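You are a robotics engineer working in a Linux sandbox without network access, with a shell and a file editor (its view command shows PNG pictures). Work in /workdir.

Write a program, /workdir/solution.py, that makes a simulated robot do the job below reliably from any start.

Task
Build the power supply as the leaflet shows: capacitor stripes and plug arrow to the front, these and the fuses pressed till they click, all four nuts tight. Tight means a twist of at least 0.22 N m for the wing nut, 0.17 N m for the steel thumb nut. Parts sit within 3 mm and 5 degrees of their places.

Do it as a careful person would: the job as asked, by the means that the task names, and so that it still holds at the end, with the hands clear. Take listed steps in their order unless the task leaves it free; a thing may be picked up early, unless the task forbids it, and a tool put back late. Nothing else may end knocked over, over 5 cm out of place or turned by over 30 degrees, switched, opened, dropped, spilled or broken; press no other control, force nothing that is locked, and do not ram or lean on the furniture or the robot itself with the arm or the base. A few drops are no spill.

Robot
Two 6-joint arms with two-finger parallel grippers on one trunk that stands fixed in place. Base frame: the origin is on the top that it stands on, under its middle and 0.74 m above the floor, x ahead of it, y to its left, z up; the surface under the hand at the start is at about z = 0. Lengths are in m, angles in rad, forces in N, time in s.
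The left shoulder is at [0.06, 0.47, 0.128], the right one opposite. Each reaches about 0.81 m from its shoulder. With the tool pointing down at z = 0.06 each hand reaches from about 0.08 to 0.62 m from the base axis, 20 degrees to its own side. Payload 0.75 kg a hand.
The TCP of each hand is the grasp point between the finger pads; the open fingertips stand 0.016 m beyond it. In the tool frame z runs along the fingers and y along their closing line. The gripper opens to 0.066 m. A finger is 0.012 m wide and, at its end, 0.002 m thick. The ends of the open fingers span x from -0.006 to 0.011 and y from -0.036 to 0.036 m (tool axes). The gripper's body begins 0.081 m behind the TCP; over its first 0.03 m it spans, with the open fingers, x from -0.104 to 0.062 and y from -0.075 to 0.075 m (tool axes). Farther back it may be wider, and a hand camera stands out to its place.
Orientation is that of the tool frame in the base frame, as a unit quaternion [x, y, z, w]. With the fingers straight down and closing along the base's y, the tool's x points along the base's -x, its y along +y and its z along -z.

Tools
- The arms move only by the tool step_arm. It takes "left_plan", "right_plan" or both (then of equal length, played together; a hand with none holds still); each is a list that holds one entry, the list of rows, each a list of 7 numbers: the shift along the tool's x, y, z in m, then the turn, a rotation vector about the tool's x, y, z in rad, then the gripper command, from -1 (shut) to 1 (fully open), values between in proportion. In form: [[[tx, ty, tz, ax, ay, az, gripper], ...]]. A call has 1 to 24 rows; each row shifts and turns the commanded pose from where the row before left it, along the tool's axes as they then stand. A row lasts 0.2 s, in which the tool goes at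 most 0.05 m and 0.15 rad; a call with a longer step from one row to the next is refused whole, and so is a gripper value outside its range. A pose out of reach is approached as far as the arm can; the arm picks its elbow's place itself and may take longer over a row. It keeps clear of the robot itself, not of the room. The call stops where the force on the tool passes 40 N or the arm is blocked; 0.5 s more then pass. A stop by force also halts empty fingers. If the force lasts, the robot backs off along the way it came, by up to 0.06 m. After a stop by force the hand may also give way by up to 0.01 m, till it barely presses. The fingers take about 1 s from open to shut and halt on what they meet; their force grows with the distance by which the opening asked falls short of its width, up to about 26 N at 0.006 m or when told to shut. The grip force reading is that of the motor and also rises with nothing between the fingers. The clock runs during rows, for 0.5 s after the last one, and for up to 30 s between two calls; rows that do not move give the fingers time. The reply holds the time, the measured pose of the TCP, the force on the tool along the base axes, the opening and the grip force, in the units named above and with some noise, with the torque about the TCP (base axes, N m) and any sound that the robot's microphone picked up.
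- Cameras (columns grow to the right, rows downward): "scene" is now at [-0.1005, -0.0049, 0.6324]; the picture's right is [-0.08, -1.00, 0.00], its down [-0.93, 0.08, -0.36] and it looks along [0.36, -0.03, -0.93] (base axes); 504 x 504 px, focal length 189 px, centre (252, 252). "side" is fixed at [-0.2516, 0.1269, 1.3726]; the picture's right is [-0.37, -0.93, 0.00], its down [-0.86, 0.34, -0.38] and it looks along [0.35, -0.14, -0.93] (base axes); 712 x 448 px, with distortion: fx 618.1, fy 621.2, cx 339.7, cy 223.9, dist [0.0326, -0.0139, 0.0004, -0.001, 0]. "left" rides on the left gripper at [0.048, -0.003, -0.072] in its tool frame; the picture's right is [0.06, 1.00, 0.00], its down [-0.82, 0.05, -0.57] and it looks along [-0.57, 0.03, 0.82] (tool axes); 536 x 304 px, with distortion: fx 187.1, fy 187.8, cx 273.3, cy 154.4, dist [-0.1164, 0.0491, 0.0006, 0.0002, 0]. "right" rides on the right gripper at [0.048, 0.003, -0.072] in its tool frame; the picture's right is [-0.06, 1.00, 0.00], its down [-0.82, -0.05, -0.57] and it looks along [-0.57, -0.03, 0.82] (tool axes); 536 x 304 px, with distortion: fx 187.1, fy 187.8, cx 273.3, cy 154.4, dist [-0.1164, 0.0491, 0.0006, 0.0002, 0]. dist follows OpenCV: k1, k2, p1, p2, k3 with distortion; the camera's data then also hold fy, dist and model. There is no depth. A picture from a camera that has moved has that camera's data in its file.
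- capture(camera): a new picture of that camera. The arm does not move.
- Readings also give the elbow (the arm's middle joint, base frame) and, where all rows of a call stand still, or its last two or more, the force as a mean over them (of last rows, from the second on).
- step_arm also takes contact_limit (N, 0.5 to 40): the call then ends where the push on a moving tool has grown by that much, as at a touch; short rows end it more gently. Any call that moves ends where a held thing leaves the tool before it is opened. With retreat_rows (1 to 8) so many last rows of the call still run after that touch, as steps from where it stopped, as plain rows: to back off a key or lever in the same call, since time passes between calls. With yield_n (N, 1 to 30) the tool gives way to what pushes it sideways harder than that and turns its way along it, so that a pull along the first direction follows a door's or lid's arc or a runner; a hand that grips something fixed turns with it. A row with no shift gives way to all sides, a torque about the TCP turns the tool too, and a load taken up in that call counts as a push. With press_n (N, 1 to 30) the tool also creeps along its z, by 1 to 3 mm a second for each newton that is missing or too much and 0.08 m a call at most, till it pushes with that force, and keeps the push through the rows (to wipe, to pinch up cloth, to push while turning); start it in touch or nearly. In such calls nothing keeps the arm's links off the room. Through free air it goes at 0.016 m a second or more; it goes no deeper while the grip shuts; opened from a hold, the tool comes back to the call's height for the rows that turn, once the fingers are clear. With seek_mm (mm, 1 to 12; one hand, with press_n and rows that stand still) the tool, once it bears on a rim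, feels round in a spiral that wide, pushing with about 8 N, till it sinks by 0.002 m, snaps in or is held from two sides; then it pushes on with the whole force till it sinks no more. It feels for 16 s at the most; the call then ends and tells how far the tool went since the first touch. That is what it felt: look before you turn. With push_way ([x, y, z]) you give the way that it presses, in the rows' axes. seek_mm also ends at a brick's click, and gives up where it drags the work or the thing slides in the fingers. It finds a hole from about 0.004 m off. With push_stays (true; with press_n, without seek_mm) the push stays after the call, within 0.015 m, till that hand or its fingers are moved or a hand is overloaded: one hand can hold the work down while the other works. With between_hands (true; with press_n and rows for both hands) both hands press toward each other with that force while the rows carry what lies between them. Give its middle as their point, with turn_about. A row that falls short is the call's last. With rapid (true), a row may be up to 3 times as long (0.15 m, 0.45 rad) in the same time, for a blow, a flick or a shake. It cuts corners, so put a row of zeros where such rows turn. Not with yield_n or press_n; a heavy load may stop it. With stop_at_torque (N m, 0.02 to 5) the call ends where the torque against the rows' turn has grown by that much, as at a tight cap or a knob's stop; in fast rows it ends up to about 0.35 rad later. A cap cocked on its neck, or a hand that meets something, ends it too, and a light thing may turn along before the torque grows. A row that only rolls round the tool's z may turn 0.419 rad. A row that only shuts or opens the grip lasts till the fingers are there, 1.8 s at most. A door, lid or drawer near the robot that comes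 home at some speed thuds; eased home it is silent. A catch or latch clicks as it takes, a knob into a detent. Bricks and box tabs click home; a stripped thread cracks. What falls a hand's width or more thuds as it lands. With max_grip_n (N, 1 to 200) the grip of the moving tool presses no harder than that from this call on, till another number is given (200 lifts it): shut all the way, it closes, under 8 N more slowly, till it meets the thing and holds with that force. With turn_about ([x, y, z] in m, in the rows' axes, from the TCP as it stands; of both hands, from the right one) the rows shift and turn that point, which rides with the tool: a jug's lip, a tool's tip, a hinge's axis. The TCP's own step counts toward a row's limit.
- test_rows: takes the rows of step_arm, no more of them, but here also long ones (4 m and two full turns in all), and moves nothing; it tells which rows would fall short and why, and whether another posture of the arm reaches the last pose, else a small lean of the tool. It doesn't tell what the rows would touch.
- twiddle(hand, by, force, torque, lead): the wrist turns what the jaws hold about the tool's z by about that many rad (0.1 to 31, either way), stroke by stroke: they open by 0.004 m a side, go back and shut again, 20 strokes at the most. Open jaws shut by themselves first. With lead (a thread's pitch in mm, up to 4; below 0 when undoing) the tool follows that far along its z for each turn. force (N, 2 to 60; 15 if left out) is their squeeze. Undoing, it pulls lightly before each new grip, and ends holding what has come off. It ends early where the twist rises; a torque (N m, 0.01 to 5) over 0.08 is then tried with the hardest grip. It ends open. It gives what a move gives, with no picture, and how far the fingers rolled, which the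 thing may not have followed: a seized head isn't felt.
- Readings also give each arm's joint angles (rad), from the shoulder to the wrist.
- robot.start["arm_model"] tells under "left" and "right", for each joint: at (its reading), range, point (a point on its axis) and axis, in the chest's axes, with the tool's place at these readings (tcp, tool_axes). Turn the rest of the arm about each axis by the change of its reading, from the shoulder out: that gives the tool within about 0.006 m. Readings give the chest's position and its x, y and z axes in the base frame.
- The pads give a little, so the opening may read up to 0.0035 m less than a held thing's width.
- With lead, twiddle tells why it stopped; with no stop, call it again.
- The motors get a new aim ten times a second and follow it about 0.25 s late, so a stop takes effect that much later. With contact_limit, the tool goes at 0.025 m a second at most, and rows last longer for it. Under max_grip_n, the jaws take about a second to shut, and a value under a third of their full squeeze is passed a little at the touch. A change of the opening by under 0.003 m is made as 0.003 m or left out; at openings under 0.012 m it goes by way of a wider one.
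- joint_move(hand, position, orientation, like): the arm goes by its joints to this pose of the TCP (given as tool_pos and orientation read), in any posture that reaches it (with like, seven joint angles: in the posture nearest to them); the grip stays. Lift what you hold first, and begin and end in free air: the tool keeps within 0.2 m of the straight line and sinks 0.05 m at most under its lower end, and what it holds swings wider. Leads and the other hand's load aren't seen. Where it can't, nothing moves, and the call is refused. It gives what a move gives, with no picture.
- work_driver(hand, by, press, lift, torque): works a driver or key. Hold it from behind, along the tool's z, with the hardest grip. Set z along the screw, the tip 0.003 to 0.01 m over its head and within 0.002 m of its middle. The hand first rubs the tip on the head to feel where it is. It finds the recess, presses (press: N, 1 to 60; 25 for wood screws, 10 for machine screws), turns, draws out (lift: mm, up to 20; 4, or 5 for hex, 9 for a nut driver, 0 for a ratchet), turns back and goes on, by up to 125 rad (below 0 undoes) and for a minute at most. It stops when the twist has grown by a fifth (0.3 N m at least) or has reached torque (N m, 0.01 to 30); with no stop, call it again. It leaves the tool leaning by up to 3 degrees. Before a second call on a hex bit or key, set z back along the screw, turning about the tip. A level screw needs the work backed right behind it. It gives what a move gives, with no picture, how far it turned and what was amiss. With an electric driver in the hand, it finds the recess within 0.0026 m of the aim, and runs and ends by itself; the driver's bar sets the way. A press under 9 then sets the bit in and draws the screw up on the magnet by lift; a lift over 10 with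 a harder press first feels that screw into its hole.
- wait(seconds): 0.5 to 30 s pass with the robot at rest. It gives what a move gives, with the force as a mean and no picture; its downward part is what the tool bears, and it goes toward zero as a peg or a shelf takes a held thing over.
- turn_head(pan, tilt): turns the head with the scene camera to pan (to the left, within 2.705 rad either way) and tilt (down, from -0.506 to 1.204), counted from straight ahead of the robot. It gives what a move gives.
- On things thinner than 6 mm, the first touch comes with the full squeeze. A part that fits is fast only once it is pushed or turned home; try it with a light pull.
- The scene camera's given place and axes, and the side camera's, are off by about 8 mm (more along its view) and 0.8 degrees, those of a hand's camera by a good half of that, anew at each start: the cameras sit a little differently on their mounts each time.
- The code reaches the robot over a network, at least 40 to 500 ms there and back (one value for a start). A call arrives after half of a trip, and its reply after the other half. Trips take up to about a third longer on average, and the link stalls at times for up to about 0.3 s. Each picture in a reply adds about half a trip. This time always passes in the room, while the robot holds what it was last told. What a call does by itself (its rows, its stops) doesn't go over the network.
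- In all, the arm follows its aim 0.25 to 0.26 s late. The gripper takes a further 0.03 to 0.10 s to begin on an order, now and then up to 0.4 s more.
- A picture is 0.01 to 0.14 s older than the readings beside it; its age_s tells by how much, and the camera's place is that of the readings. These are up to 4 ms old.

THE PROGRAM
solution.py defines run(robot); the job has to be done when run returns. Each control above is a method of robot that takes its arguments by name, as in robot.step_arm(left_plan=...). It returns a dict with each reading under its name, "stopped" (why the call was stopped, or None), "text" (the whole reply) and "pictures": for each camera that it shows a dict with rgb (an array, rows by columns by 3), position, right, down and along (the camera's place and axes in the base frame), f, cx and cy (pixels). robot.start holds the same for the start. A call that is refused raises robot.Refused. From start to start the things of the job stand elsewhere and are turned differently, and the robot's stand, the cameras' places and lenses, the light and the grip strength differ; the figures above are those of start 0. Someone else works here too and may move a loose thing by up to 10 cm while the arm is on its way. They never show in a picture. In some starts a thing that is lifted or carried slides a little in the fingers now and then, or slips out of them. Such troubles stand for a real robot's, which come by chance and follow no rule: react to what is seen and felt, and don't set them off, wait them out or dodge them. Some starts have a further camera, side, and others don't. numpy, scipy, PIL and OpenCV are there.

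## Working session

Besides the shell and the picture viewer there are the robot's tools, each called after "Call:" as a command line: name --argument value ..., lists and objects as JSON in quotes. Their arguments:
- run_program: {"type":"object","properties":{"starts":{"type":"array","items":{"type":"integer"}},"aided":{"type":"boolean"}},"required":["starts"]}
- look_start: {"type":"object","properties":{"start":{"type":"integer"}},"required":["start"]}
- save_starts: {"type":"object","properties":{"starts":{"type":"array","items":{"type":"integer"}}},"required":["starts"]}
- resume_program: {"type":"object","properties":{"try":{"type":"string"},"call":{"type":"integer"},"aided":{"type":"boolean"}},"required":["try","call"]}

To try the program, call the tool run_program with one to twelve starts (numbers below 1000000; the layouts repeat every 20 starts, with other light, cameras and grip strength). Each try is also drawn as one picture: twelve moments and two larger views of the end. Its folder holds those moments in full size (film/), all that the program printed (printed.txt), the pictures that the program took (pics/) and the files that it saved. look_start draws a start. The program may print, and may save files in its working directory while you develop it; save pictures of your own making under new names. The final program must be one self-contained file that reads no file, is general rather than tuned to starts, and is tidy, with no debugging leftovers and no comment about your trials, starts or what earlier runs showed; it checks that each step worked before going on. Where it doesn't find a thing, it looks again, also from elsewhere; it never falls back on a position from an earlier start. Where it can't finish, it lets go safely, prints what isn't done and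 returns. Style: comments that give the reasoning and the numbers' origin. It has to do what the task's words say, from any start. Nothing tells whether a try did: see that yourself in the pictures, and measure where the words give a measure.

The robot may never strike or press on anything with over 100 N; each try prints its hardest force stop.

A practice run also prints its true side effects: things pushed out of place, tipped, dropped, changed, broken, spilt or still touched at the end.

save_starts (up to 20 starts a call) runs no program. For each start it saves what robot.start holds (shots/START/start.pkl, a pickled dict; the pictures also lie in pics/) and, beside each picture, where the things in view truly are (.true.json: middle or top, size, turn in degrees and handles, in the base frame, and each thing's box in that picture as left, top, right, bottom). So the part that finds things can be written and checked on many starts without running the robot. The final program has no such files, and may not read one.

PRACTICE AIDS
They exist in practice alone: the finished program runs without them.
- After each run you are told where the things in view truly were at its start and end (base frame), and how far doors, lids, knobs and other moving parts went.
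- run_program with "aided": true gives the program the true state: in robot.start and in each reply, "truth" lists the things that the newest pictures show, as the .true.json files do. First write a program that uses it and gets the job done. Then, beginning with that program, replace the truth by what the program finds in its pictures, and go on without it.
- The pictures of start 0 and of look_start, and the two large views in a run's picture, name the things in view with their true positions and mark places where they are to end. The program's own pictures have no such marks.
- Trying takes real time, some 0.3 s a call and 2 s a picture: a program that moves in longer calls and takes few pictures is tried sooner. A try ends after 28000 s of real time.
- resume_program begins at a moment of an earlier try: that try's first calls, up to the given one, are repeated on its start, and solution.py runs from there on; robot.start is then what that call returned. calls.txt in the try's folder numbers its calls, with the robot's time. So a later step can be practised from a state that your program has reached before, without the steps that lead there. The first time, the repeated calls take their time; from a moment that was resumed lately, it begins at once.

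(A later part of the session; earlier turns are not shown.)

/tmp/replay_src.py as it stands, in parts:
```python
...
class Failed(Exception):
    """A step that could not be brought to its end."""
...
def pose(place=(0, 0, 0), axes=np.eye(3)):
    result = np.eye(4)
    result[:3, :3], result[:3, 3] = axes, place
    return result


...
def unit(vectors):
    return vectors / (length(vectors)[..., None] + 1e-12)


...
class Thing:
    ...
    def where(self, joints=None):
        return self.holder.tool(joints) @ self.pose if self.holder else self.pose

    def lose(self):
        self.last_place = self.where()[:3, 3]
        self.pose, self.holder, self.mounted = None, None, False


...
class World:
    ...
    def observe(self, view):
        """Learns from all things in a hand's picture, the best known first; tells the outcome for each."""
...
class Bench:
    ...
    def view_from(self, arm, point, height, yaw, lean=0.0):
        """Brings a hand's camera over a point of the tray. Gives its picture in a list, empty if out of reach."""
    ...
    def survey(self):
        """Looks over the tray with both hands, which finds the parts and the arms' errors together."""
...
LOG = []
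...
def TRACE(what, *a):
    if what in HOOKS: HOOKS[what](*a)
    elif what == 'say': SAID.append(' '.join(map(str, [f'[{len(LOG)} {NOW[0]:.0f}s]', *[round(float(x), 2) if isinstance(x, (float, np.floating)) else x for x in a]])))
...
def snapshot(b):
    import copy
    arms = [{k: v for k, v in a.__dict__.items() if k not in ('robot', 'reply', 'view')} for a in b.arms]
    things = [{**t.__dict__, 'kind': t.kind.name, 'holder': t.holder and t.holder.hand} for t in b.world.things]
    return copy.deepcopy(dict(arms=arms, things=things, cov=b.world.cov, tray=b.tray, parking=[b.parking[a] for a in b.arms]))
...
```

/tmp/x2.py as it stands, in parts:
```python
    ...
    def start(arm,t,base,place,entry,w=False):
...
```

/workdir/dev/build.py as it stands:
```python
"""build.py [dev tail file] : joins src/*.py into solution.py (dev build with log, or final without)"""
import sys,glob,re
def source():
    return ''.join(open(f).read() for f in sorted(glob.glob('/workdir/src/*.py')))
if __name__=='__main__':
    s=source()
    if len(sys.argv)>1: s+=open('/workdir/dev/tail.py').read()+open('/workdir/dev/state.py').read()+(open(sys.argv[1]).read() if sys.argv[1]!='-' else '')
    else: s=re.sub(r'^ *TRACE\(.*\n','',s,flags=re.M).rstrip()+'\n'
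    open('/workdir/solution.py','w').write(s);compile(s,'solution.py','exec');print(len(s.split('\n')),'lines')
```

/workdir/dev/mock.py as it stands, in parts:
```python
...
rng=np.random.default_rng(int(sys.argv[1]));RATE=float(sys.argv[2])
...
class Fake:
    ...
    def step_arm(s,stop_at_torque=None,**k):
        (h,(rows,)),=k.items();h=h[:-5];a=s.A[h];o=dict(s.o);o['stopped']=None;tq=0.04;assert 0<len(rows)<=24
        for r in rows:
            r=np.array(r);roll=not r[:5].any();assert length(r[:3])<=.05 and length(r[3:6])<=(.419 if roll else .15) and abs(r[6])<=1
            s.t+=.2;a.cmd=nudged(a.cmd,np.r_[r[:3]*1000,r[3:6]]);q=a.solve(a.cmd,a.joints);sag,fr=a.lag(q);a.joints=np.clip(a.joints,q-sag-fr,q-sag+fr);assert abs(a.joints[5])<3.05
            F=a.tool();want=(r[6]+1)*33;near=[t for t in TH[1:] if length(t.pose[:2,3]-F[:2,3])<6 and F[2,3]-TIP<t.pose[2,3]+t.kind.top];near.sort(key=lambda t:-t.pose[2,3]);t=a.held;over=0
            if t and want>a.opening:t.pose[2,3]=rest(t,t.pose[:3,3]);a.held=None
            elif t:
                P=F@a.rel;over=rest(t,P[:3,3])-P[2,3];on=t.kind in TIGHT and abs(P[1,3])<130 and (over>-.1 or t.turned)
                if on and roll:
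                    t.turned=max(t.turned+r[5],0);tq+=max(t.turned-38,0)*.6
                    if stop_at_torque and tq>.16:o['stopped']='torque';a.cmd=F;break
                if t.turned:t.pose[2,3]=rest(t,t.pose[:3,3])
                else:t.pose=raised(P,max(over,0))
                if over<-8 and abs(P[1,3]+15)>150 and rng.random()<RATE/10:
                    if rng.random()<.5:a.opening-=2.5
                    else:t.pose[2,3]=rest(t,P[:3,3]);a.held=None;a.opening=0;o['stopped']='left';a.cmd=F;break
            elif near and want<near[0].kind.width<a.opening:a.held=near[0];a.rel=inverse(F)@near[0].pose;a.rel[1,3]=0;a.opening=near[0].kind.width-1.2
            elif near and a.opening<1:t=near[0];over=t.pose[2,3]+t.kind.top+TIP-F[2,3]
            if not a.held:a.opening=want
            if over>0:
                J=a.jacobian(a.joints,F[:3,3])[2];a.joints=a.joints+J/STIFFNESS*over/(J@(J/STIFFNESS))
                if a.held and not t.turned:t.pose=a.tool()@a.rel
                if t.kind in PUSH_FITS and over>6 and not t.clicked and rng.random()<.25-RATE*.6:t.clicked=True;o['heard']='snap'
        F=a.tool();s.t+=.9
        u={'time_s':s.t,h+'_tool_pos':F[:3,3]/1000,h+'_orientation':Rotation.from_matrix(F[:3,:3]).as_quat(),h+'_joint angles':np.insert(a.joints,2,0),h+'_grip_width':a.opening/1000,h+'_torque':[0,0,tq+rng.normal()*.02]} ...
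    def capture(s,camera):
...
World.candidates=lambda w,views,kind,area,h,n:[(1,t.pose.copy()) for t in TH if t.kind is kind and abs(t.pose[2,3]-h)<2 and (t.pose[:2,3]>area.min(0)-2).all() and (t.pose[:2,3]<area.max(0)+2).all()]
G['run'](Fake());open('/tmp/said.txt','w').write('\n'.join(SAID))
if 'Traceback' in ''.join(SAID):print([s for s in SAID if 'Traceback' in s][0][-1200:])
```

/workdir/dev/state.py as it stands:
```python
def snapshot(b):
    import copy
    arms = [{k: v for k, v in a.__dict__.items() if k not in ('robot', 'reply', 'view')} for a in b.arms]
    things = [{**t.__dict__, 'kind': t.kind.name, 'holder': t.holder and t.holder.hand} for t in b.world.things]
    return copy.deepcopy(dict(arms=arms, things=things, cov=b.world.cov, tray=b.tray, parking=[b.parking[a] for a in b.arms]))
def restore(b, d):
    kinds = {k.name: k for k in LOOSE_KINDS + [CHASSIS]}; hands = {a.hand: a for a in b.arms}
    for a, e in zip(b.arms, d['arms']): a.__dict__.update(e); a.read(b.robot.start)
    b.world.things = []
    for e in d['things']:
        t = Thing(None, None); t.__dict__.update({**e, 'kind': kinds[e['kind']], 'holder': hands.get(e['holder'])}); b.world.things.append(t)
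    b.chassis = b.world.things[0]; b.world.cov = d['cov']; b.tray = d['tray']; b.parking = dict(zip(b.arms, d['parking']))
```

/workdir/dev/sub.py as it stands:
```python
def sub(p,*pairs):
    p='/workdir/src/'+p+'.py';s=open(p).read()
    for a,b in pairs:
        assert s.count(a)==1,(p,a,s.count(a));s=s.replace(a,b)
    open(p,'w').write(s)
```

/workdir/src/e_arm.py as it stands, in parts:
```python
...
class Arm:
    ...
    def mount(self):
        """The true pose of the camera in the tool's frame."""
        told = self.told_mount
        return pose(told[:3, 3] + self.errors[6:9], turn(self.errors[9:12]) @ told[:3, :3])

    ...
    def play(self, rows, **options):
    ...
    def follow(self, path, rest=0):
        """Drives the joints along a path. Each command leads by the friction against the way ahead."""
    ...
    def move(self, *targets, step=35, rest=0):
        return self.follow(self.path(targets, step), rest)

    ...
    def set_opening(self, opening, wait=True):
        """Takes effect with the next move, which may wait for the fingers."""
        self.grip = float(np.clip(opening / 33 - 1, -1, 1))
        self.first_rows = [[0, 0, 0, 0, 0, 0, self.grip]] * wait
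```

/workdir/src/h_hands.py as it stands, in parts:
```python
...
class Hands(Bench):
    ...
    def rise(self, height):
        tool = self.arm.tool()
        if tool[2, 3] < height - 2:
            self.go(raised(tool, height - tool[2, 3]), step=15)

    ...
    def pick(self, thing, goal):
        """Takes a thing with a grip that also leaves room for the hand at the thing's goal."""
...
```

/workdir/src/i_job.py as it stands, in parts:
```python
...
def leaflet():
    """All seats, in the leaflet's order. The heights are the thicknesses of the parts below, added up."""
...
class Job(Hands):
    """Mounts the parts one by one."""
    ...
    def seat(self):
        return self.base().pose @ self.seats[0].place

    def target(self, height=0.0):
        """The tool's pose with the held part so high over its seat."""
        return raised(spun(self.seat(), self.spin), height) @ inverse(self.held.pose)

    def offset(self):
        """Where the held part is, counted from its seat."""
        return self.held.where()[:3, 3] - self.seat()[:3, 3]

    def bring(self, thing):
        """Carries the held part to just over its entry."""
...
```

```bash
cd /workdir && export OMP_NUM_THREADS=1 OPENBLAS_NUM_THREADS=1 && sed -i "s/h+'_torque':\[0,0,tq/h+'_contact_force':[0,0,8 if over>0 else 1.5],h+'_torque':[0,0,tq/" dev/mock.py && cat > dev/exp_drop.py <<'E'

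DROPS = []
def drop(job, thing, rng):
    """carries the held thing toward its seat and lets it fall on the way"""
    arm = job.arm; move = arm.move; share = rng.uniform(0.1, 1.08)
    def cut(*targets, step=35, rest=0):
        if step != 25: return move(*targets, step=step, rest=rest)
        path = arm.path(targets, step); k = min(int(share * len(path)) + 1, len(path)); play = arm.play
        def opened(rows):
            rows = rows + [[0, 0, 0, 0, 0, 0, -1] for _ in range(max(k + 2 - len(path), 0))]
            arm.grip = min((arm.opening + 4) / 33 - 1, 1)
            for r in rows[-3:]: r[6] = arm.grip
            return play(rows)
        arm.play = opened
        try: arm.follow(path[:k + 2])
        finally: del arm.play
        raise Failed('dropped on purpose')
    arm.move = cut
    try: job.bring(thing)
    finally: del arm.move
def experiment(robot):
    seed = int(abs(robot.start['left_contact_force'][2] * 1000 + robot.start['pictures']['scene']['rgb'].sum())); rng = np.random.default_rng(seed)
    job = Job(robot); job.survey(); S = leaflet()
    if rng.random() < 0.45: plan = [(0, 0), (2, 0), (4, 0), (6, 1), (7, 1), (5, 1), (3, 1), (1, 1), (11, 1), (10, 1), (8, 1), (9, 1), (12, 1)]
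    else: plan = [(8, 0), (9, 0), (10, 0), (11, 0), (12, 0), (13, 1), (14, 1), (15, 1), (16, 1), (17, 1), (18, 1), (19, 1)]
    used = []
    for i, fall in plan:
        job.seats = [S[i]]; thing = next(t for t in job.world.things if t.kind is S[i].kind and t not in used); used.append(thing)
        try:
            if not fall: job.mount(thing); continue
            TRACE('say', '=====', thing.kind.name)
            first = len(LOG); before = thing.pose[:3, 3].copy()
            job.pick(thing, job.seat()); drop(job, thing, rng)
        except Failed as e:
            TRACE('say', 'MISHAP', e); arm = job.arm; held = job.held
            if not held: job.rise(110); continue
            was = thing.where(); job.held = None; thing.lose(); arm.push = 0; arm.set_opening(arm.opening + 8); job.rise(110); arm.set_opening(66, wait=False)
            spot = thing.last_place + 20 * unit(before - thing.last_place); n0 = len(LOG)
            for x, y, h, yaw, lean in ((0, 0, 110, -1.5, 0.25), (0, 0, 100, -0.7, 0), (-30, 0, 100, 0, -0.2), (30, 0, 100, 0, 0.3), (0, 0, 100, 0.7, 0), (0, 0, 110, 1.5, 0.25)):
                for view in job.view_from(arm, spot + (x, y, 0), h, yaw, lean): job.world.observe(view)
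            DROPS.append(dict(index=job.world.things.index(thing), kind=thing.kind.name, first=first, n0=n0, n1=len(LOG), was=was, before=before, state=snapshot(job)))
            pickle.dump(DROPS, open('drops.pkl', 'wb'))
        except TypeError: pass
E
python3 dev/mock.py 1 0.0 && sed "s#^G\['run'\]#exec(open('/workdir/dev/exp_drop.py').read(),G);G['run']#" dev/mock.py > /tmp/mock2.py && (cd /tmp && python3 mock2.py 1 0; grep -c "on purpose" /tmp/said.txt; grep MISHAP /tmp/said.txt | grep -v purpose) ; python3 dev/build.py dev/exp_drop.py
```

```text
Trying again: the transformer did not go down to its seat
Trying again: the transformer did not go down to its seat
Trying again: the transformer did not go down to its seat
Trying again: the transformer did not go down to its seat
Trying again: the transformer did not go down to its seat
Trying again: the transformer did not go down to its seat
Stopped: the transformer could not be fitted. Not done: transformer, transformer, clamp disc, clamp disc, wing nut, wing nut, spacer, spacer, spacer, spacer, board, thumb nut, thumb nut, fuse, fuse, capacitor, capacitor, plug.
end 571 866.9000000000239 23
[569 862s] STOPPED Traceback (most recent call last):
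  File "/tmp/replay_src.py", line 1688, in run
    job.build()
    ~~~~~~~~~^^
  File "/tmp/replay_src.py", line 1437, in build
    self.mount(next(t for t in self.world.things if t.kind is self.seats[0].kind and not t.mounted))
    ~~~~~~~~~~^^^^^^^^^^^^^^^^^^^^^^^^^^^^^^^^^^^^^^^^^^^^^^^^^^^^^^^^^^^^^^^^^^^^^^^^^^^^^^^^^^^^^^
  File "/tmp/replay_src.py", line 1456, in mount
    raise Failed(f"the {thing.kind.name} could not be fitted")
solution.Failed: the transformer could not be fitted

end 314 527.4999999999907 16
7
1788 lines
```

```bash
cd /workdir && export OMP_NUM_THREADS=1 OPENBLAS_NUM_THREADS=1 && python3 dev/mock.py 1 0.0 >/dev/null; awk '/===== trans/{c++} c==1' /tmp/said.txt | head -40 | cut -c1-120
```

```text
[90 151s] ===== transformer
[93 156s]   confirm True 0.5
[93 156s]   approach 0 [ -0.04   0.01 -38.69]
[95 159s]   approach 1 [-0.05  0.02  0.01]
[95 159s]   confirm True 0.5
[97 161s]   taken True 56.8 [ 1.55  0.   22.99] [ 1.55 -0.   22.99]
[99 164s]   height transformer 0.0 0.5 0.5
[99 164s]   lifted True 56.8 [ 1.55 -0.   22.99] [0. 0. 0.]
[102 168s]   height transformer 0.0 0.5 0.5
[104 171s]   height transformer 0.0 0.5 0.5
[104 171s]   over (True, True) [ 0.57 -1.36 44.79]
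[105 173s]   lower 0 [ 0.57 -1.36 43.87] [0. 0. 2.] STALL
[107 175s]   height transformer 0.0 0.5 0.5
[108 177s]   lower 1 [ 0.27 -0.65 50.65] [0. 0. 2.] STALL
[110 179s]   height transformer 0.0 0.5 0.5
[111 181s]   lower 2 [ 0.1  -0.23 56.93] [0. 0. 2.] 
[112 183s]   lower 2 [ 0.14 -0.34 55.93] [0. 0. 2.] STALL
[114 184s]   height transformer 0.0 0.5 0.5
[115 187s]   lower 3 [-0.02  0.05 60.9 ] [0. 0. 2.] STALL
[117 188s]   height transformer 0.0 0.5 0.5
[118 191s]   lower 4 [-0.13  0.33 64.14] [0. 0. 2.] 
[119 192s]   lower 4 [-0.07  0.17 62.23] [0. 0. 2.] 
[120 194s]   lower 4 [-0.03  0.07 61.18] [0. 0. 2.] STALL
[122 195s]   height transformer 0.0 0.5 0.5
[123 198s]   lower 5 [ 0.19 -0.45 65.31] [0. 0. 2.] 
[124 199s]   lower 5 [ 0.24 -0.57 63.95] [0. 0. 2.] STALL
[126 201s]   height transformer 0.0 0.5 0.5
[127 203s]   lower 6 [-0.35  0.84 70.96] [0. 0. 2.] STALL
[129 205s]   height transformer 0.0 0.5 0.5
[130 207s]   lower 7 [-0.17 -0.67 77.44] [0. 0. 2.] STALL
[132 209s]   height transformer 0.0 0.5 0.5
[133 211s]   lower 8 [ 1.    0.39 82.33] [0. 0. 2.] STALL
[135 213s]   height transformer 0.0 0.5 0.5
[136 216s]   lower 9 [-0.93  0.58 88.71] [0. 0. 2.] STALL
[138 217s]   height transformer 0.0 0.5 0.5
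[139 220s]   lower 10 [ 0.28 -1.16 96.06] [0. 0. 2.] STALL
[141 221s]   height transformer 0.0 0.5 0.5
[142 224s]   lower 11 [  0.15   1.26 101.03] [0. 0. 2.] STALL
[144 226s]   height transformer 0.0 0.5 0.5
[145 228s]   lower 12 [ -1.16  -0.57 107.17] [0. 0. 2.] 
```

```bash
cd /workdir && export OMP_NUM_THREADS=1 OPENBLAS_NUM_THREADS=1 && sed -i "s/8 if over>0 else 1.5\]/8 if over>0 else 0]/" dev/mock.py && python3 - <<'E'
import sys;sys.path.insert(0,'dev')
from sub import sub
sub('i_job',("self.arm.move(self.target(self.offset()[2] + height), step=2.5)","self.arm.move(self.target(min(self.offset()[2], self.seats[0].entry + 1) + height), step=2.5)"))
E
python3 dev/mock.py 1 0.0; python3 dev/build.py dev/exp_drop.py
```

```text
The power supply is built.
end 637 1077.9000000000517 31
1788 lines
```

Call:
run_program --starts '[18,19,20,21,22,23,24,25,26,27,28,29]' --aided true

```text
start 18: the program ran to its end; ended at 585 s after 318 calls; force stops 0; side effects: none; picture: runs/016_start18/film.png
truly, at the start (base frame, m): red rubber pad middle [0.327, 0.235, 0.016], turned -90.0 degrees; ring transformer middle [0.203, 0.24, 0.019], turned -90.0 degrees; clamp disc middle [0.32, 0.323, 0.016], turned -90.0 degrees; red rubber pad middle [0.327, 0.153, 0.016], turned -90.0 degrees; ring transformer middle [0.203, 0.153, 0.019], turned -90.0 degrees; clamp disc middle [0.21, 0.323, 0.016], turned -90.0 degrees; white spacer middle [0.28, -0.175, 0.012], turned -90.0 degrees; white spacer middle [0.235, -0.175, 0.012], turned -90.0 degrees; white spacer middle [0.28, -0.223, 0.012], turned -90.0 degrees; white spacer middle [0.235, -0.223, 0.012], turned -90.0 degrees; regulator board middle [0.307, -0.33, 0.031], turned -90.0 degrees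; wing nut middle [0.268, 0.277, 0.014], turned -78.0 degrees; wing nut middle [0.268, 0.195, 0.014], turned -103.0 degrees; steel thumb nut middle [0.185, -0.173, 0.012], turned -90.0 degrees; steel thumb nut middle [0.185, -0.227, 0.012], turned -90.0 degrees; blue capacitor middle [0.337, -0.173, 0.025], turned -55.0 degrees
truly, at the end (base frame, m): red rubber pad middle [0.327, 0.235, 0.016], turned -90.0 degrees; ring transformer middle [0.203, 0.24, 0.019], turned -90.0 degrees; clamp disc middle [0.32, 0.323, 0.016], turned -90.0 degrees; red rubber pad middle [0.327, 0.153, 0.016], turned -90.0 degrees; ring transformer middle [0.203, 0.153, 0.019], turned -90.0 degrees; clamp disc middle [0.21, 0.323, 0.016], turned -90.0 degrees; white spacer middle [0.319, -0.001, 0.021], turned -90.0 degrees; white spacer middle [0.319, -0.107, 0.021], turned -90.0 degrees; white spacer middle [0.213, -0.001, 0.021], turned -90.0 degrees; white spacer middle [0.213, -0.107, 0.021], turned -90.0 degrees; regulator board middle [0.266, -0.054, 0.044], turned -90.0 degrees; wing nut middle [0.268, 0.277, 0.014], turned -78.0 degrees; wing nut middle [0.268, 0.195, 0.014], turned -103.0 degrees; steel thumb nut middle [0.229, -0.14, 0.016], turned 76.0 degrees; steel thumb nut middle [0.209, -0.042, 0.037], turned -141.0 degrees; blue capacitor middle [0.357, -0.138, 0.02], turned 75.0 degrees
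end 318 584.0 55

start 19: the program ran to its end; ended at 541 s after 323 calls; force stops 0; side effects: none; picture: runs/016_start19/film.png
truly, at the start (base frame, m): red rubber pad middle [0.327, 0.235, 0.016], turned -90.0 degrees; ring transformer middle [0.203, 0.24, 0.019], turned -90.0 degrees; clamp disc middle [0.32, 0.323, 0.016], turned -90.0 degrees; red rubber pad middle [0.327, 0.153, 0.016], turned -90.0 degrees; ring transformer middle [0.203, 0.153, 0.019], turned -90.0 degrees; clamp disc middle [0.21, 0.323, 0.016], turned -90.0 degrees; white spacer middle [0.28, -0.175, 0.012], turned -90.0 degrees; white spacer middle [0.235, -0.175, 0.012], turned -90.0 degrees; white spacer middle [0.28, -0.223, 0.012], turned -90.0 degrees; white spacer middle [0.235, -0.223, 0.012], turned -90.0 degrees; regulator board middle [0.307, -0.33, 0.031], turned -90.0 degrees; wing nut middle [0.268, 0.277, 0.014], turned -78.0 degrees; wing nut middle [0.268, 0.195, 0.014], turned -103.0 degrees; steel thumb nut middle [0.185, -0.173, 0.012], turned -90.0 degrees; steel thumb nut middle [0.185, -0.227, 0.012], turned -90.0 degrees; blue capacitor middle [0.337, -0.173, 0.025], turned -55.0 degrees
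truly, at the end (base frame, m): red rubber pad middle [0.327, 0.235, 0.016], turned -90.0 degrees; ring transformer middle [0.203, 0.24, 0.019], turned -90.0 degrees; clamp disc middle [0.32, 0.323, 0.016], turned -90.0 degrees; red rubber pad middle [0.327, 0.153, 0.016], turned -90.0 degrees; ring transformer middle [0.203, 0.153, 0.019], turned -90.0 degrees; clamp disc middle [0.21, 0.323, 0.016], turned -90.0 degrees; white spacer middle [0.319, -0.107, 0.021], turned -90.0 degrees; white spacer middle [0.213, -0.107, 0.021], turned -68.0 degrees; white spacer middle [0.32, -0.001, 0.021], turned -90.0 degrees; white spacer middle [0.213, -0.001, 0.021], turned -90.0 degrees; regulator board middle [0.267, -0.054, 0.044], turned -90.0 degrees; wing nut middle [0.268, 0.277, 0.014], turned -78.0 degrees; wing nut middle [0.268, 0.195, 0.014], turned -103.0 degrees; steel thumb nut middle [0.319, -0.107, 0.042], turned 120.0 degrees; steel thumb nut middle [0.212, -0.026, 0.037], turned 112.0 degrees; blue capacitor middle [0.302, -0.078, 0.047], turned -106.0 degrees
end 323 540.8 55

start 20: the program ran to its end; ended at 575 s after 310 calls; force stops 0; side effects: none; picture: runs/016_start20/film.png
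truly, at the start (base frame, m): red rubber pad middle [0.327, 0.235, 0.016], turned -90.0 degrees; ring transformer middle [0.203, 0.24, 0.019], turned -90.0 degrees; clamp disc middle [0.32, 0.323, 0.016], turned -90.0 degrees; red rubber pad middle [0.327, 0.153, 0.016], turned -90.0 degrees; ring transformer middle [0.203, 0.153, 0.019], turned -90.0 degrees; clamp disc middle [0.21, 0.323, 0.016], turned -90.0 degrees; white spacer middle [0.28, -0.175, 0.012], turned -90.0 degrees; white spacer middle [0.235, -0.175, 0.012], turned -90.0 degrees; white spacer middle [0.28, -0.223, 0.012], turned -90.0 degrees; white spacer middle [0.235, -0.223, 0.012], turned -90.0 degrees; regulator board middle [0.307, -0.33, 0.031], turned -90.0 degrees; wing nut middle [0.268, 0.277, 0.014], turned -78.0 degrees; wing nut middle [0.268, 0.195, 0.014], turned -103.0 degrees; steel thumb nut middle [0.185, -0.173, 0.012], turned -90.0 degrees; steel thumb nut middle [0.185, -0.227, 0.012], turned -90.0 degrees; blue capacitor middle [0.337, -0.173, 0.025], turned -55.0 degrees
truly, at the end (base frame, m): red rubber pad middle [0.327, 0.235, 0.016], turned -90.0 degrees; ring transformer middle [0.203, 0.24, 0.019], turned -90.0 degrees; clamp disc middle [0.32, 0.323, 0.016], turned -90.0 degrees; red rubber pad middle [0.327, 0.153, 0.016], turned -90.0 degrees; ring transformer middle [0.203, 0.153, 0.019], turned -90.0 degrees; clamp disc middle [0.21, 0.323, 0.016], turned -90.0 degrees; white spacer middle [0.319, -0.001, 0.021], turned -91.0 degrees; white spacer middle [0.213, -0.106, 0.021], turned -91.0 degrees; white spacer middle [0.213, -0.001, 0.021], turned -88.0 degrees; white spacer middle [0.319, -0.106, 0.021], turned -91.0 degrees; regulator board middle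 [0.266, -0.055, 0.044], turned -90.0 degrees; wing nut middle [0.268, 0.277, 0.014], turned -78.0 degrees; wing nut middle [0.268, 0.195, 0.014], turned -103.0 degrees; steel thumb nut middle [0.199, -0.09, 0.036], turned 23.0 degrees; steel thumb nut middle [0.277, -0.149, 0.012], turned 52.0 degrees; blue capacitor middle [0.36, -0.048, 0.018], turned 180.0 degrees
end 310 574.1 55

start 21: the program ran to its end; ended at 510 s after 323 calls; force stops 0; side effects: none; picture: runs/016_start21/film.png
truly, at the start (base frame, m): red rubber pad middle [0.327, 0.235, 0.016], turned -90.0 degrees; ring transformer middle [0.203, 0.24, 0.019], turned -90.0 degrees; clamp disc middle [0.32, 0.323, 0.016], turned -90.0 degrees; red rubber pad middle [0.327, 0.153, 0.016], turned -90.0 degrees; ring transformer middle [0.203, 0.153, 0.019], turned -90.0 degrees; clamp disc middle [0.21, 0.323, 0.016], turned -90.0 degrees; white spacer middle [0.28, -0.175, 0.012], turned -90.0 degrees; white spacer middle [0.235, -0.175, 0.012], turned -90.0 degrees; white spacer middle [0.28, -0.223, 0.012], turned -90.0 degrees; white spacer middle [0.235, -0.223, 0.012], turned -90.0 degrees; regulator board middle [0.307, -0.33, 0.031], turned -90.0 degrees; wing nut middle [0.268, 0.277, 0.014], turned -78.0 degrees; wing nut middle [0.268, 0.195, 0.014], turned -103.0 degrees; steel thumb nut middle [0.185, -0.173, 0.012], turned -90.0 degrees; steel thumb nut middle [0.185, -0.227, 0.012], turned -90.0 degrees; blue capacitor middle [0.337, -0.173, 0.025], turned -55.0 degrees
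truly, at the end (base frame, m): red rubber pad middle [0.327, 0.235, 0.016], turned -90.0 degrees; ring transformer middle [0.203, 0.24, 0.019], turned -90.0 degrees; clamp disc middle [0.32, 0.323, 0.016], turned -90.0 degrees; red rubber pad middle [0.327, 0.153, 0.016], turned -90.0 degrees; ring transformer middle [0.203, 0.153, 0.019], turned -90.0 degrees; clamp disc middle [0.21, 0.323, 0.016], turned -90.0 degrees; white spacer middle [0.213, 0.0, 0.021], turned -89.0 degrees; white spacer middle [0.319, -0.001, 0.021], turned -90.0 degrees; white spacer middle [0.319, -0.107, 0.021], turned -90.0 degrees; white spacer middle [0.213, -0.107, 0.021], turned -89.0 degrees; regulator board middle [0.267, -0.054, 0.044], turned -90.0 degrees; wing nut middle [0.268, 0.277, 0.014], turned -78.0 degrees; wing nut middle [0.268, 0.195, 0.014], turned -103.0 degrees; steel thumb nut middle [0.289, -0.156, 0.012], turned -77.0 degrees; steel thumb nut middle [0.223, -0.033, 0.041], turned 38.0 degrees; blue capacitor middle [0.342, -0.177, 0.018], turned -147.0 degrees
end 323 509.4 56

start 22: the program ran to its end; ended at 522 s after 348 calls; force stops 0; side effects: none; picture: runs/016_start22/film.png
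truly, at the start (base frame, m): red rubber pad middle [0.327, 0.235, 0.016], turned -90.0 degrees; ring transformer middle [0.203, 0.24, 0.019], turned -90.0 degrees; clamp disc middle [0.32, 0.323, 0.016], turned -90.0 degrees; red rubber pad middle [0.327, 0.153, 0.016], turned -90.0 degrees; ring transformer middle [0.203, 0.153, 0.019], turned -90.0 degrees; clamp disc middle [0.21, 0.323, 0.016], turned -90.0 degrees; white spacer middle [0.28, -0.175, 0.012], turned -90.0 degrees; white spacer middle [0.235, -0.175, 0.012], turned -90.0 degrees; white spacer middle [0.28, -0.223, 0.012], turned -90.0 degrees; white spacer middle [0.235, -0.223, 0.012], turned -90.0 degrees; regulator board middle [0.307, -0.33, 0.031], turned -90.0 degrees; wing nut middle [0.268, 0.277, 0.014], turned -78.0 degrees; wing nut middle [0.268, 0.195, 0.014], turned -103.0 degrees; steel thumb nut middle [0.185, -0.173, 0.012], turned -90.0 degrees; steel thumb nut middle [0.185, -0.227, 0.012], turned -90.0 degrees; blue capacitor middle [0.337, -0.173, 0.025], turned -55.0 degrees
truly, at the end (base frame, m): red rubber pad middle [0.312, 0.074, 0.036], turned -86.0 degrees; ring transformer middle [0.257, 0.154, 0.019], turned -97.0 degrees; clamp disc middle [0.32, 0.282, 0.007], turned -90.0 degrees; red rubber pad middle [0.23, 0.057, 0.016], turned -90.0 degrees; ring transformer middle [0.229, 0.056, 0.031], turned -90.0 degrees; clamp disc middle [0.23, 0.057, 0.047], turned -90.0 degrees; white spacer middle [0.309, -0.125, 0.021], turned -90.0 degrees; white spacer middle [0.233, -0.164, 0.012], turned -88.0 degrees; white spacer middle [0.297, -0.018, 0.021], turned -18.0 degrees; white spacer middle [0.22, -0.051, 0.021], turned -102.0 degrees; regulator board middle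 [0.304, -0.322, 0.031], turned -91.0 degrees; wing nut middle [0.301, 0.069, 0.023], turned 68.0 degrees; wing nut middle [0.259, 0.254, 0.014], turned -97.0 degrees; steel thumb nut middle [0.185, -0.173, 0.012], turned -90.0 degrees; steel thumb nut middle [0.185, -0.227, 0.012], turned -90.0 degrees; blue capacitor middle [0.337, -0.173, 0.025], turned -55.0 degrees
end 348 521.5 56

start 23: the program ran to its end; ended at 547 s after 323 calls; force stops 0; side effects: none; picture: runs/016_start23/film.png
truly, at the start (base frame, m): red rubber pad middle [0.327, 0.235, 0.016], turned -90.0 degrees; ring transformer middle [0.203, 0.24, 0.019], turned -90.0 degrees; clamp disc middle [0.32, 0.323, 0.016], turned -90.0 degrees; red rubber pad middle [0.327, 0.153, 0.016], turned -90.0 degrees; ring transformer middle [0.203, 0.153, 0.019], turned -90.0 degrees; clamp disc middle [0.21, 0.323, 0.016], turned -90.0 degrees; white spacer middle [0.28, -0.175, 0.012], turned -90.0 degrees; white spacer middle [0.235, -0.175, 0.012], turned -90.0 degrees; white spacer middle [0.28, -0.223, 0.012], turned -90.0 degrees; white spacer middle [0.235, -0.223, 0.012], turned -90.0 degrees; regulator board middle [0.307, -0.33, 0.031], turned -90.0 degrees; wing nut middle [0.268, 0.277, 0.014], turned -78.0 degrees; wing nut middle [0.268, 0.195, 0.014], turned -103.0 degrees; steel thumb nut middle [0.185, -0.173, 0.012], turned -90.0 degrees; steel thumb nut middle [0.185, -0.227, 0.012], turned -90.0 degrees; blue capacitor middle [0.337, -0.173, 0.025], turned -55.0 degrees
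truly, at the end (base frame, m): red rubber pad middle [0.327, 0.235, 0.016], turned -90.0 degrees; ring transformer middle [0.203, 0.24, 0.019], turned -90.0 degrees; clamp disc middle [0.32, 0.323, 0.016], turned -90.0 degrees; red rubber pad middle [0.327, 0.153, 0.016], turned -90.0 degrees; ring transformer middle [0.203, 0.153, 0.019], turned -90.0 degrees; clamp disc middle [0.21, 0.323, 0.016], turned -90.0 degrees; white spacer middle [0.319, -0.107, 0.021], turned -90.0 degrees; white spacer middle [0.213, -0.107, 0.021], turned -90.0 degrees; white spacer middle [0.214, -0.001, 0.021], turned -108.0 degrees; white spacer middle [0.319, -0.001, 0.021], turned -90.0 degrees; regulator board middle [0.267, -0.054, 0.044], turned -90.0 degrees; wing nut middle [0.268, 0.277, 0.014], turned -78.0 degrees; wing nut middle [0.268, 0.195, 0.014], turned -103.0 degrees; steel thumb nut middle [0.306, -0.148, 0.012], turned -108.0 degrees; steel thumb nut middle [0.189, -0.209, 0.012], turned -70.0 degrees; blue capacitor middle [0.297, -0.075, 0.051], turned -92.0 degrees
end 323 546.5 54

start 24: the program ran to its end; ended at 596 s after 349 calls; force stops 0; side effects: none; picture: runs/016_start24/film.png
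truly, at the start (base frame, m): red rubber pad middle [0.327, 0.235, 0.016], turned -90.0 degrees; ring transformer middle [0.203, 0.24, 0.019], turned -90.0 degrees; clamp disc middle [0.32, 0.323, 0.016], turned -90.0 degrees; red rubber pad middle [0.327, 0.153, 0.016], turned -90.0 degrees; ring transformer middle [0.203, 0.153, 0.019], turned -90.0 degrees; clamp disc middle [0.21, 0.323, 0.016], turned -90.0 degrees; white spacer middle [0.28, -0.175, 0.012], turned -90.0 degrees; white spacer middle [0.235, -0.175, 0.012], turned -90.0 degrees; white spacer middle [0.28, -0.223, 0.012], turned -90.0 degrees; white spacer middle [0.235, -0.223, 0.012], turned -90.0 degrees; regulator board middle [0.307, -0.33, 0.031], turned -90.0 degrees; wing nut middle [0.268, 0.277, 0.014], turned -78.0 degrees; wing nut middle [0.268, 0.195, 0.014], turned -103.0 degrees; steel thumb nut middle [0.185, -0.173, 0.012], turned -90.0 degrees; steel thumb nut middle [0.185, -0.227, 0.012], turned -90.0 degrees; blue capacitor middle [0.337, -0.173, 0.025], turned -55.0 degrees
truly, at the end (base frame, m): red rubber pad middle [0.316, 0.154, 0.017], turned -89.0 degrees; ring transformer middle [0.204, 0.244, 0.019], turned -91.0 degrees; clamp disc middle [0.302, 0.107, 0.022], turned -101.0 degrees; red rubber pad middle [0.23, 0.056, 0.016], turned -90.0 degrees; ring transformer middle [0.229, 0.056, 0.031], turned -90.0 degrees; clamp disc middle [0.23, 0.056, 0.047], turned -90.0 degrees; white spacer middle [0.251, -0.164, 0.011], turned 23.0 degrees; white spacer middle [0.232, -0.157, 0.012], turned -99.0 degrees; white spacer middle [0.319, -0.002, 0.021], turned -112.0 degrees; white spacer middle [0.267, -0.172, 0.011], turned -9.0 degrees; regulator board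 middle [0.263, -0.19, 0.033], turned -90.0 degrees; wing nut middle [0.298, 0.081, 0.023], turned 70.0 degrees; wing nut middle [0.262, 0.174, 0.014], turned -100.0 degrees; steel thumb nut middle [0.185, -0.173, 0.012], turned -90.0 degrees; steel thumb nut middle [0.184, -0.227, 0.012], turned -93.0 degrees; blue capacitor middle [0.337, -0.173, 0.025], turned -55.0 degrees
end 349 595.7 58

start 25: the program ran to its end; ended at 507 s after 320 calls; force stops 0; side effects: none; picture: runs/016_start25/film.png
truly, at the start (base frame, m): red rubber pad middle [0.327, 0.235, 0.016], turned -90.0 degrees; ring transformer middle [0.203, 0.24, 0.019], turned -90.0 degrees; clamp disc middle [0.32, 0.323, 0.016], turned -90.0 degrees; red rubber pad middle [0.327, 0.153, 0.016], turned -90.0 degrees; ring transformer middle [0.203, 0.153, 0.019], turned -90.0 degrees; clamp disc middle [0.21, 0.323, 0.016], turned -90.0 degrees; white spacer middle [0.28, -0.175, 0.012], turned -90.0 degrees; white spacer middle [0.235, -0.175, 0.012], turned -90.0 degrees; white spacer middle [0.28, -0.223, 0.012], turned -90.0 degrees; white spacer middle [0.235, -0.223, 0.012], turned -90.0 degrees; regulator board middle [0.307, -0.33, 0.031], turned -90.0 degrees; wing nut middle [0.268, 0.277, 0.014], turned -78.0 degrees; wing nut middle [0.268, 0.195, 0.014], turned -103.0 degrees; steel thumb nut middle [0.185, -0.173, 0.012], turned -90.0 degrees; steel thumb nut middle [0.185, -0.227, 0.012], turned -90.0 degrees; blue capacitor middle [0.337, -0.173, 0.025], turned -55.0 degrees
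truly, at the end (base frame, m): red rubber pad middle [0.327, 0.235, 0.016], turned -90.0 degrees; ring transformer middle [0.203, 0.24, 0.019], turned -90.0 degrees; clamp disc middle [0.32, 0.323, 0.016], turned -90.0 degrees; red rubber pad middle [0.327, 0.153, 0.016], turned -90.0 degrees; ring transformer middle [0.203, 0.153, 0.019], turned -90.0 degrees; clamp disc middle [0.21, 0.323, 0.016], turned -90.0 degrees; white spacer middle [0.319, -0.001, 0.021], turned -89.0 degrees; white spacer middle [0.213, -0.108, 0.021], turned -88.0 degrees; white spacer middle [0.213, -0.001, 0.021], turned -89.0 degrees; white spacer middle [0.319, -0.107, 0.021], turned -89.0 degrees; regulator board middle [0.266, -0.055, 0.044], turned -90.0 degrees; wing nut middle [0.268, 0.277, 0.014], turned -78.0 degrees; wing nut middle [0.268, 0.195, 0.014], turned -103.0 degrees; steel thumb nut middle [0.273, -0.135, 0.016], turned 64.0 degrees; steel thumb nut middle [0.199, -0.114, 0.036], turned 30.0 degrees; blue capacitor middle [0.296, -0.175, 0.018], turned -153.0 degrees
end 320 507.0 56

start 26: the program ran to its end; ended at 619 s after 316 calls; force stops 0; side effects: none; picture: runs/016_start26/film.png
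truly, at the start (base frame, m): red rubber pad middle [0.327, 0.235, 0.016], turned -90.0 degrees; ring transformer middle [0.203, 0.24, 0.019], turned -90.0 degrees; clamp disc middle [0.32, 0.323, 0.016], turned -90.0 degrees; red rubber pad middle [0.327, 0.153, 0.016], turned -90.0 degrees; ring transformer middle [0.203, 0.153, 0.019], turned -90.0 degrees; clamp disc middle [0.21, 0.323, 0.016], turned -90.0 degrees; white spacer middle [0.28, -0.175, 0.012], turned -90.0 degrees; white spacer middle [0.235, -0.175, 0.012], turned -90.0 degrees; white spacer middle [0.28, -0.223, 0.012], turned -90.0 degrees; white spacer middle [0.235, -0.223, 0.012], turned -90.0 degrees; regulator board middle [0.307, -0.33, 0.031], turned -90.0 degrees; wing nut middle [0.268, 0.277, 0.014], turned -78.0 degrees; wing nut middle [0.268, 0.195, 0.014], turned -103.0 degrees; steel thumb nut middle [0.185, -0.173, 0.012], turned -90.0 degrees; steel thumb nut middle [0.185, -0.227, 0.012], turned -90.0 degrees; blue capacitor middle [0.337, -0.173, 0.025], turned -55.0 degrees
truly, at the end (base frame, m): red rubber pad middle [0.327, 0.235, 0.016], turned -90.0 degrees; ring transformer middle [0.203, 0.24, 0.019], turned -90.0 degrees; clamp disc middle [0.32, 0.323, 0.016], turned -90.0 degrees; red rubber pad middle [0.327, 0.153, 0.016], turned -90.0 degrees; ring transformer middle [0.203, 0.153, 0.019], turned -90.0 degrees; clamp disc middle [0.21, 0.323, 0.016], turned -90.0 degrees; white spacer middle [0.213, -0.108, 0.021], turned -90.0 degrees; white spacer middle [0.319, -0.001, 0.021], turned -90.0 degrees; white spacer middle [0.319, -0.107, 0.021], turned -90.0 degrees; white spacer middle [0.213, -0.002, 0.021], turned -89.0 degrees; regulator board middle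 [0.266, -0.055, 0.044], turned -90.0 degrees; wing nut middle [0.268, 0.277, 0.014], turned -78.0 degrees; wing nut middle [0.268, 0.195, 0.014], turned -103.0 degrees; steel thumb nut middle [0.268, -0.163, 0.012], turned -24.0 degrees; steel thumb nut middle [0.212, -0.206, 0.012], turned 134.0 degrees; blue capacitor middle [0.285, -0.14, 0.017], turned -93.0 degrees
end 316 618.5 54

start 27: the program ran to its end; ended at 481 s after 321 calls; force stops 0; side effects: none; picture: runs/016_start27/film.png
truly, at the start (base frame, m): red rubber pad middle [0.327, 0.235, 0.016], turned -90.0 degrees; ring transformer middle [0.203, 0.24, 0.019], turned -90.0 degrees; clamp disc middle [0.32, 0.323, 0.016], turned -90.0 degrees; red rubber pad middle [0.327, 0.153, 0.016], turned -90.0 degrees; ring transformer middle [0.203, 0.153, 0.019], turned -90.0 degrees; clamp disc middle [0.21, 0.323, 0.016], turned -90.0 degrees; white spacer middle [0.28, -0.175, 0.012], turned -90.0 degrees; white spacer middle [0.235, -0.175, 0.012], turned -90.0 degrees; white spacer middle [0.28, -0.223, 0.012], turned -90.0 degrees; white spacer middle [0.235, -0.223, 0.012], turned -90.0 degrees; regulator board middle [0.307, -0.33, 0.031], turned -90.0 degrees; wing nut middle [0.268, 0.277, 0.014], turned -78.0 degrees; wing nut middle [0.268, 0.195, 0.014], turned -103.0 degrees; steel thumb nut middle [0.185, -0.173, 0.012], turned -90.0 degrees; steel thumb nut middle [0.185, -0.227, 0.012], turned -90.0 degrees; blue capacitor middle [0.337, -0.173, 0.025], turned -55.0 degrees
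truly, at the end (base frame, m): red rubber pad middle [0.327, 0.235, 0.016], turned -90.0 degrees; ring transformer middle [0.203, 0.24, 0.019], turned -90.0 degrees; clamp disc middle [0.32, 0.323, 0.016], turned -90.0 degrees; red rubber pad middle [0.327, 0.153, 0.016], turned -90.0 degrees; ring transformer middle [0.203, 0.153, 0.019], turned -90.0 degrees; clamp disc middle [0.21, 0.323, 0.016], turned -90.0 degrees; white spacer middle [0.319, -0.106, 0.021], turned -91.0 degrees; white spacer middle [0.213, -0.107, 0.021], turned -89.0 degrees; white spacer middle [0.213, -0.001, 0.021], turned -92.0 degrees; white spacer middle [0.319, -0.001, 0.021], turned -90.0 degrees; regulator board middle [0.267, -0.054, 0.044], turned -90.0 degrees; wing nut middle [0.268, 0.277, 0.014], turned -78.0 degrees; wing nut middle [0.268, 0.195, 0.014], turned -103.0 degrees; steel thumb nut middle [0.27, -0.165, 0.012], turned -5.0 degrees; steel thumb nut middle [0.203, -0.096, 0.036], turned 55.0 degrees; blue capacitor middle [0.458, -0.036, 0.013], turned 124.0 degrees
end 321 481.0 55

start 28: the program ran to its end; ended at 498 s after 321 calls; force stops 0; side effects: none; picture: runs/016_start28/film.png
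truly, at the start (base frame, m): red rubber pad middle [0.327, 0.235, 0.016], turned -90.0 degrees; ring transformer middle [0.203, 0.24, 0.019], turned -90.0 degrees; clamp disc middle [0.32, 0.323, 0.016], turned -90.0 degrees; red rubber pad middle [0.327, 0.153, 0.016], turned -90.0 degrees; ring transformer middle [0.203, 0.153, 0.019], turned -90.0 degrees; clamp disc middle [0.21, 0.323, 0.016], turned -90.0 degrees; white spacer middle [0.28, -0.175, 0.012], turned -90.0 degrees; white spacer middle [0.235, -0.175, 0.012], turned -90.0 degrees; white spacer middle [0.28, -0.223, 0.012], turned -90.0 degrees; white spacer middle [0.235, -0.223, 0.012], turned -90.0 degrees; regulator board middle [0.307, -0.33, 0.031], turned -90.0 degrees; wing nut middle [0.268, 0.277, 0.014], turned -78.0 degrees; wing nut middle [0.268, 0.195, 0.014], turned -103.0 degrees; steel thumb nut middle [0.185, -0.173, 0.012], turned -90.0 degrees; steel thumb nut middle [0.185, -0.227, 0.012], turned -90.0 degrees; blue capacitor middle [0.337, -0.173, 0.025], turned -55.0 degrees
truly, at the end (base frame, m): red rubber pad middle [0.327, 0.235, 0.016], turned -90.0 degrees; ring transformer middle [0.203, 0.24, 0.019], turned -90.0 degrees; clamp disc middle [0.32, 0.323, 0.016], turned -90.0 degrees; red rubber pad middle [0.327, 0.153, 0.016], turned -90.0 degrees; ring transformer middle [0.203, 0.153, 0.019], turned -90.0 degrees; clamp disc middle [0.21, 0.323, 0.016], turned -90.0 degrees; white spacer middle [0.319, -0.108, 0.021], turned -91.0 degrees; white spacer middle [0.213, -0.108, 0.021], turned -90.0 degrees; white spacer middle [0.319, -0.001, 0.021], turned -118.0 degrees; white spacer middle [0.213, -0.001, 0.021], turned -91.0 degrees; regulator board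 middle [0.267, -0.054, 0.044], turned -90.0 degrees; wing nut middle [0.268, 0.277, 0.014], turned -78.0 degrees; wing nut middle [0.268, 0.195, 0.014], turned -103.0 degrees; steel thumb nut middle [0.319, -0.107, 0.042], turned 118.0 degrees; steel thumb nut middle [0.203, -0.087, 0.036], turned 74.0 degrees; blue capacitor middle [0.297, -0.076, 0.051], turned -90.0 degrees
end 321 497.9 55

start 29: the program ran to its end; ended at 489 s after 300 calls; force stops 0; side effects: none; picture: runs/016_start29/film.png
truly, at the start (base frame, m): red rubber pad middle [0.327, 0.235, 0.016], turned -90.0 degrees; ring transformer middle [0.203, 0.24, 0.019], turned -90.0 degrees; clamp disc middle [0.32, 0.323, 0.016], turned -90.0 degrees; red rubber pad middle [0.327, 0.153, 0.016], turned -90.0 degrees; ring transformer middle [0.203, 0.153, 0.019], turned -90.0 degrees; clamp disc middle [0.21, 0.323, 0.016], turned -90.0 degrees; white spacer middle [0.28, -0.175, 0.012], turned -90.0 degrees; white spacer middle [0.235, -0.175, 0.012], turned -90.0 degrees; white spacer middle [0.28, -0.223, 0.012], turned -90.0 degrees; white spacer middle [0.235, -0.223, 0.012], turned -90.0 degrees; regulator board middle [0.307, -0.33, 0.031], turned -90.0 degrees; wing nut middle [0.268, 0.277, 0.014], turned -78.0 degrees; wing nut middle [0.268, 0.195, 0.014], turned -103.0 degrees; steel thumb nut middle [0.185, -0.173, 0.012], turned -90.0 degrees; steel thumb nut middle [0.185, -0.227, 0.012], turned -90.0 degrees; blue capacitor middle [0.337, -0.173, 0.025], turned -55.0 degrees
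truly, at the end (base frame, m): red rubber pad middle [0.327, 0.235, 0.016], turned -90.0 degrees; ring transformer middle [0.203, 0.24, 0.019], turned -90.0 degrees; clamp disc middle [0.32, 0.323, 0.016], turned -90.0 degrees; red rubber pad middle [0.327, 0.153, 0.016], turned -90.0 degrees; ring transformer middle [0.203, 0.153, 0.019], turned -90.0 degrees; clamp disc middle [0.21, 0.323, 0.016], turned -90.0 degrees; white spacer middle [0.213, -0.107, 0.021], turned -90.0 degrees; white spacer middle [0.319, -0.107, 0.021], turned -90.0 degrees; white spacer middle [0.319, -0.002, 0.021], turned -90.0 degrees; white spacer middle [0.213, -0.001, 0.021], turned -90.0 degrees; regulator board middle [0.267, -0.054, 0.044], turned -90.0 degrees; wing nut middle [0.268, 0.277, 0.014], turned -78.0 degrees; wing nut middle [0.268, 0.195, 0.014], turned -103.0 degrees; steel thumb nut middle [0.176, -0.177, 0.012], turned -65.0 degrees; steel thumb nut middle [0.213, -0.157, 0.016], turned -54.0 degrees; blue capacitor middle [0.328, -0.152, 0.025], turned -61.0 degrees
end 300 488.5 55
```

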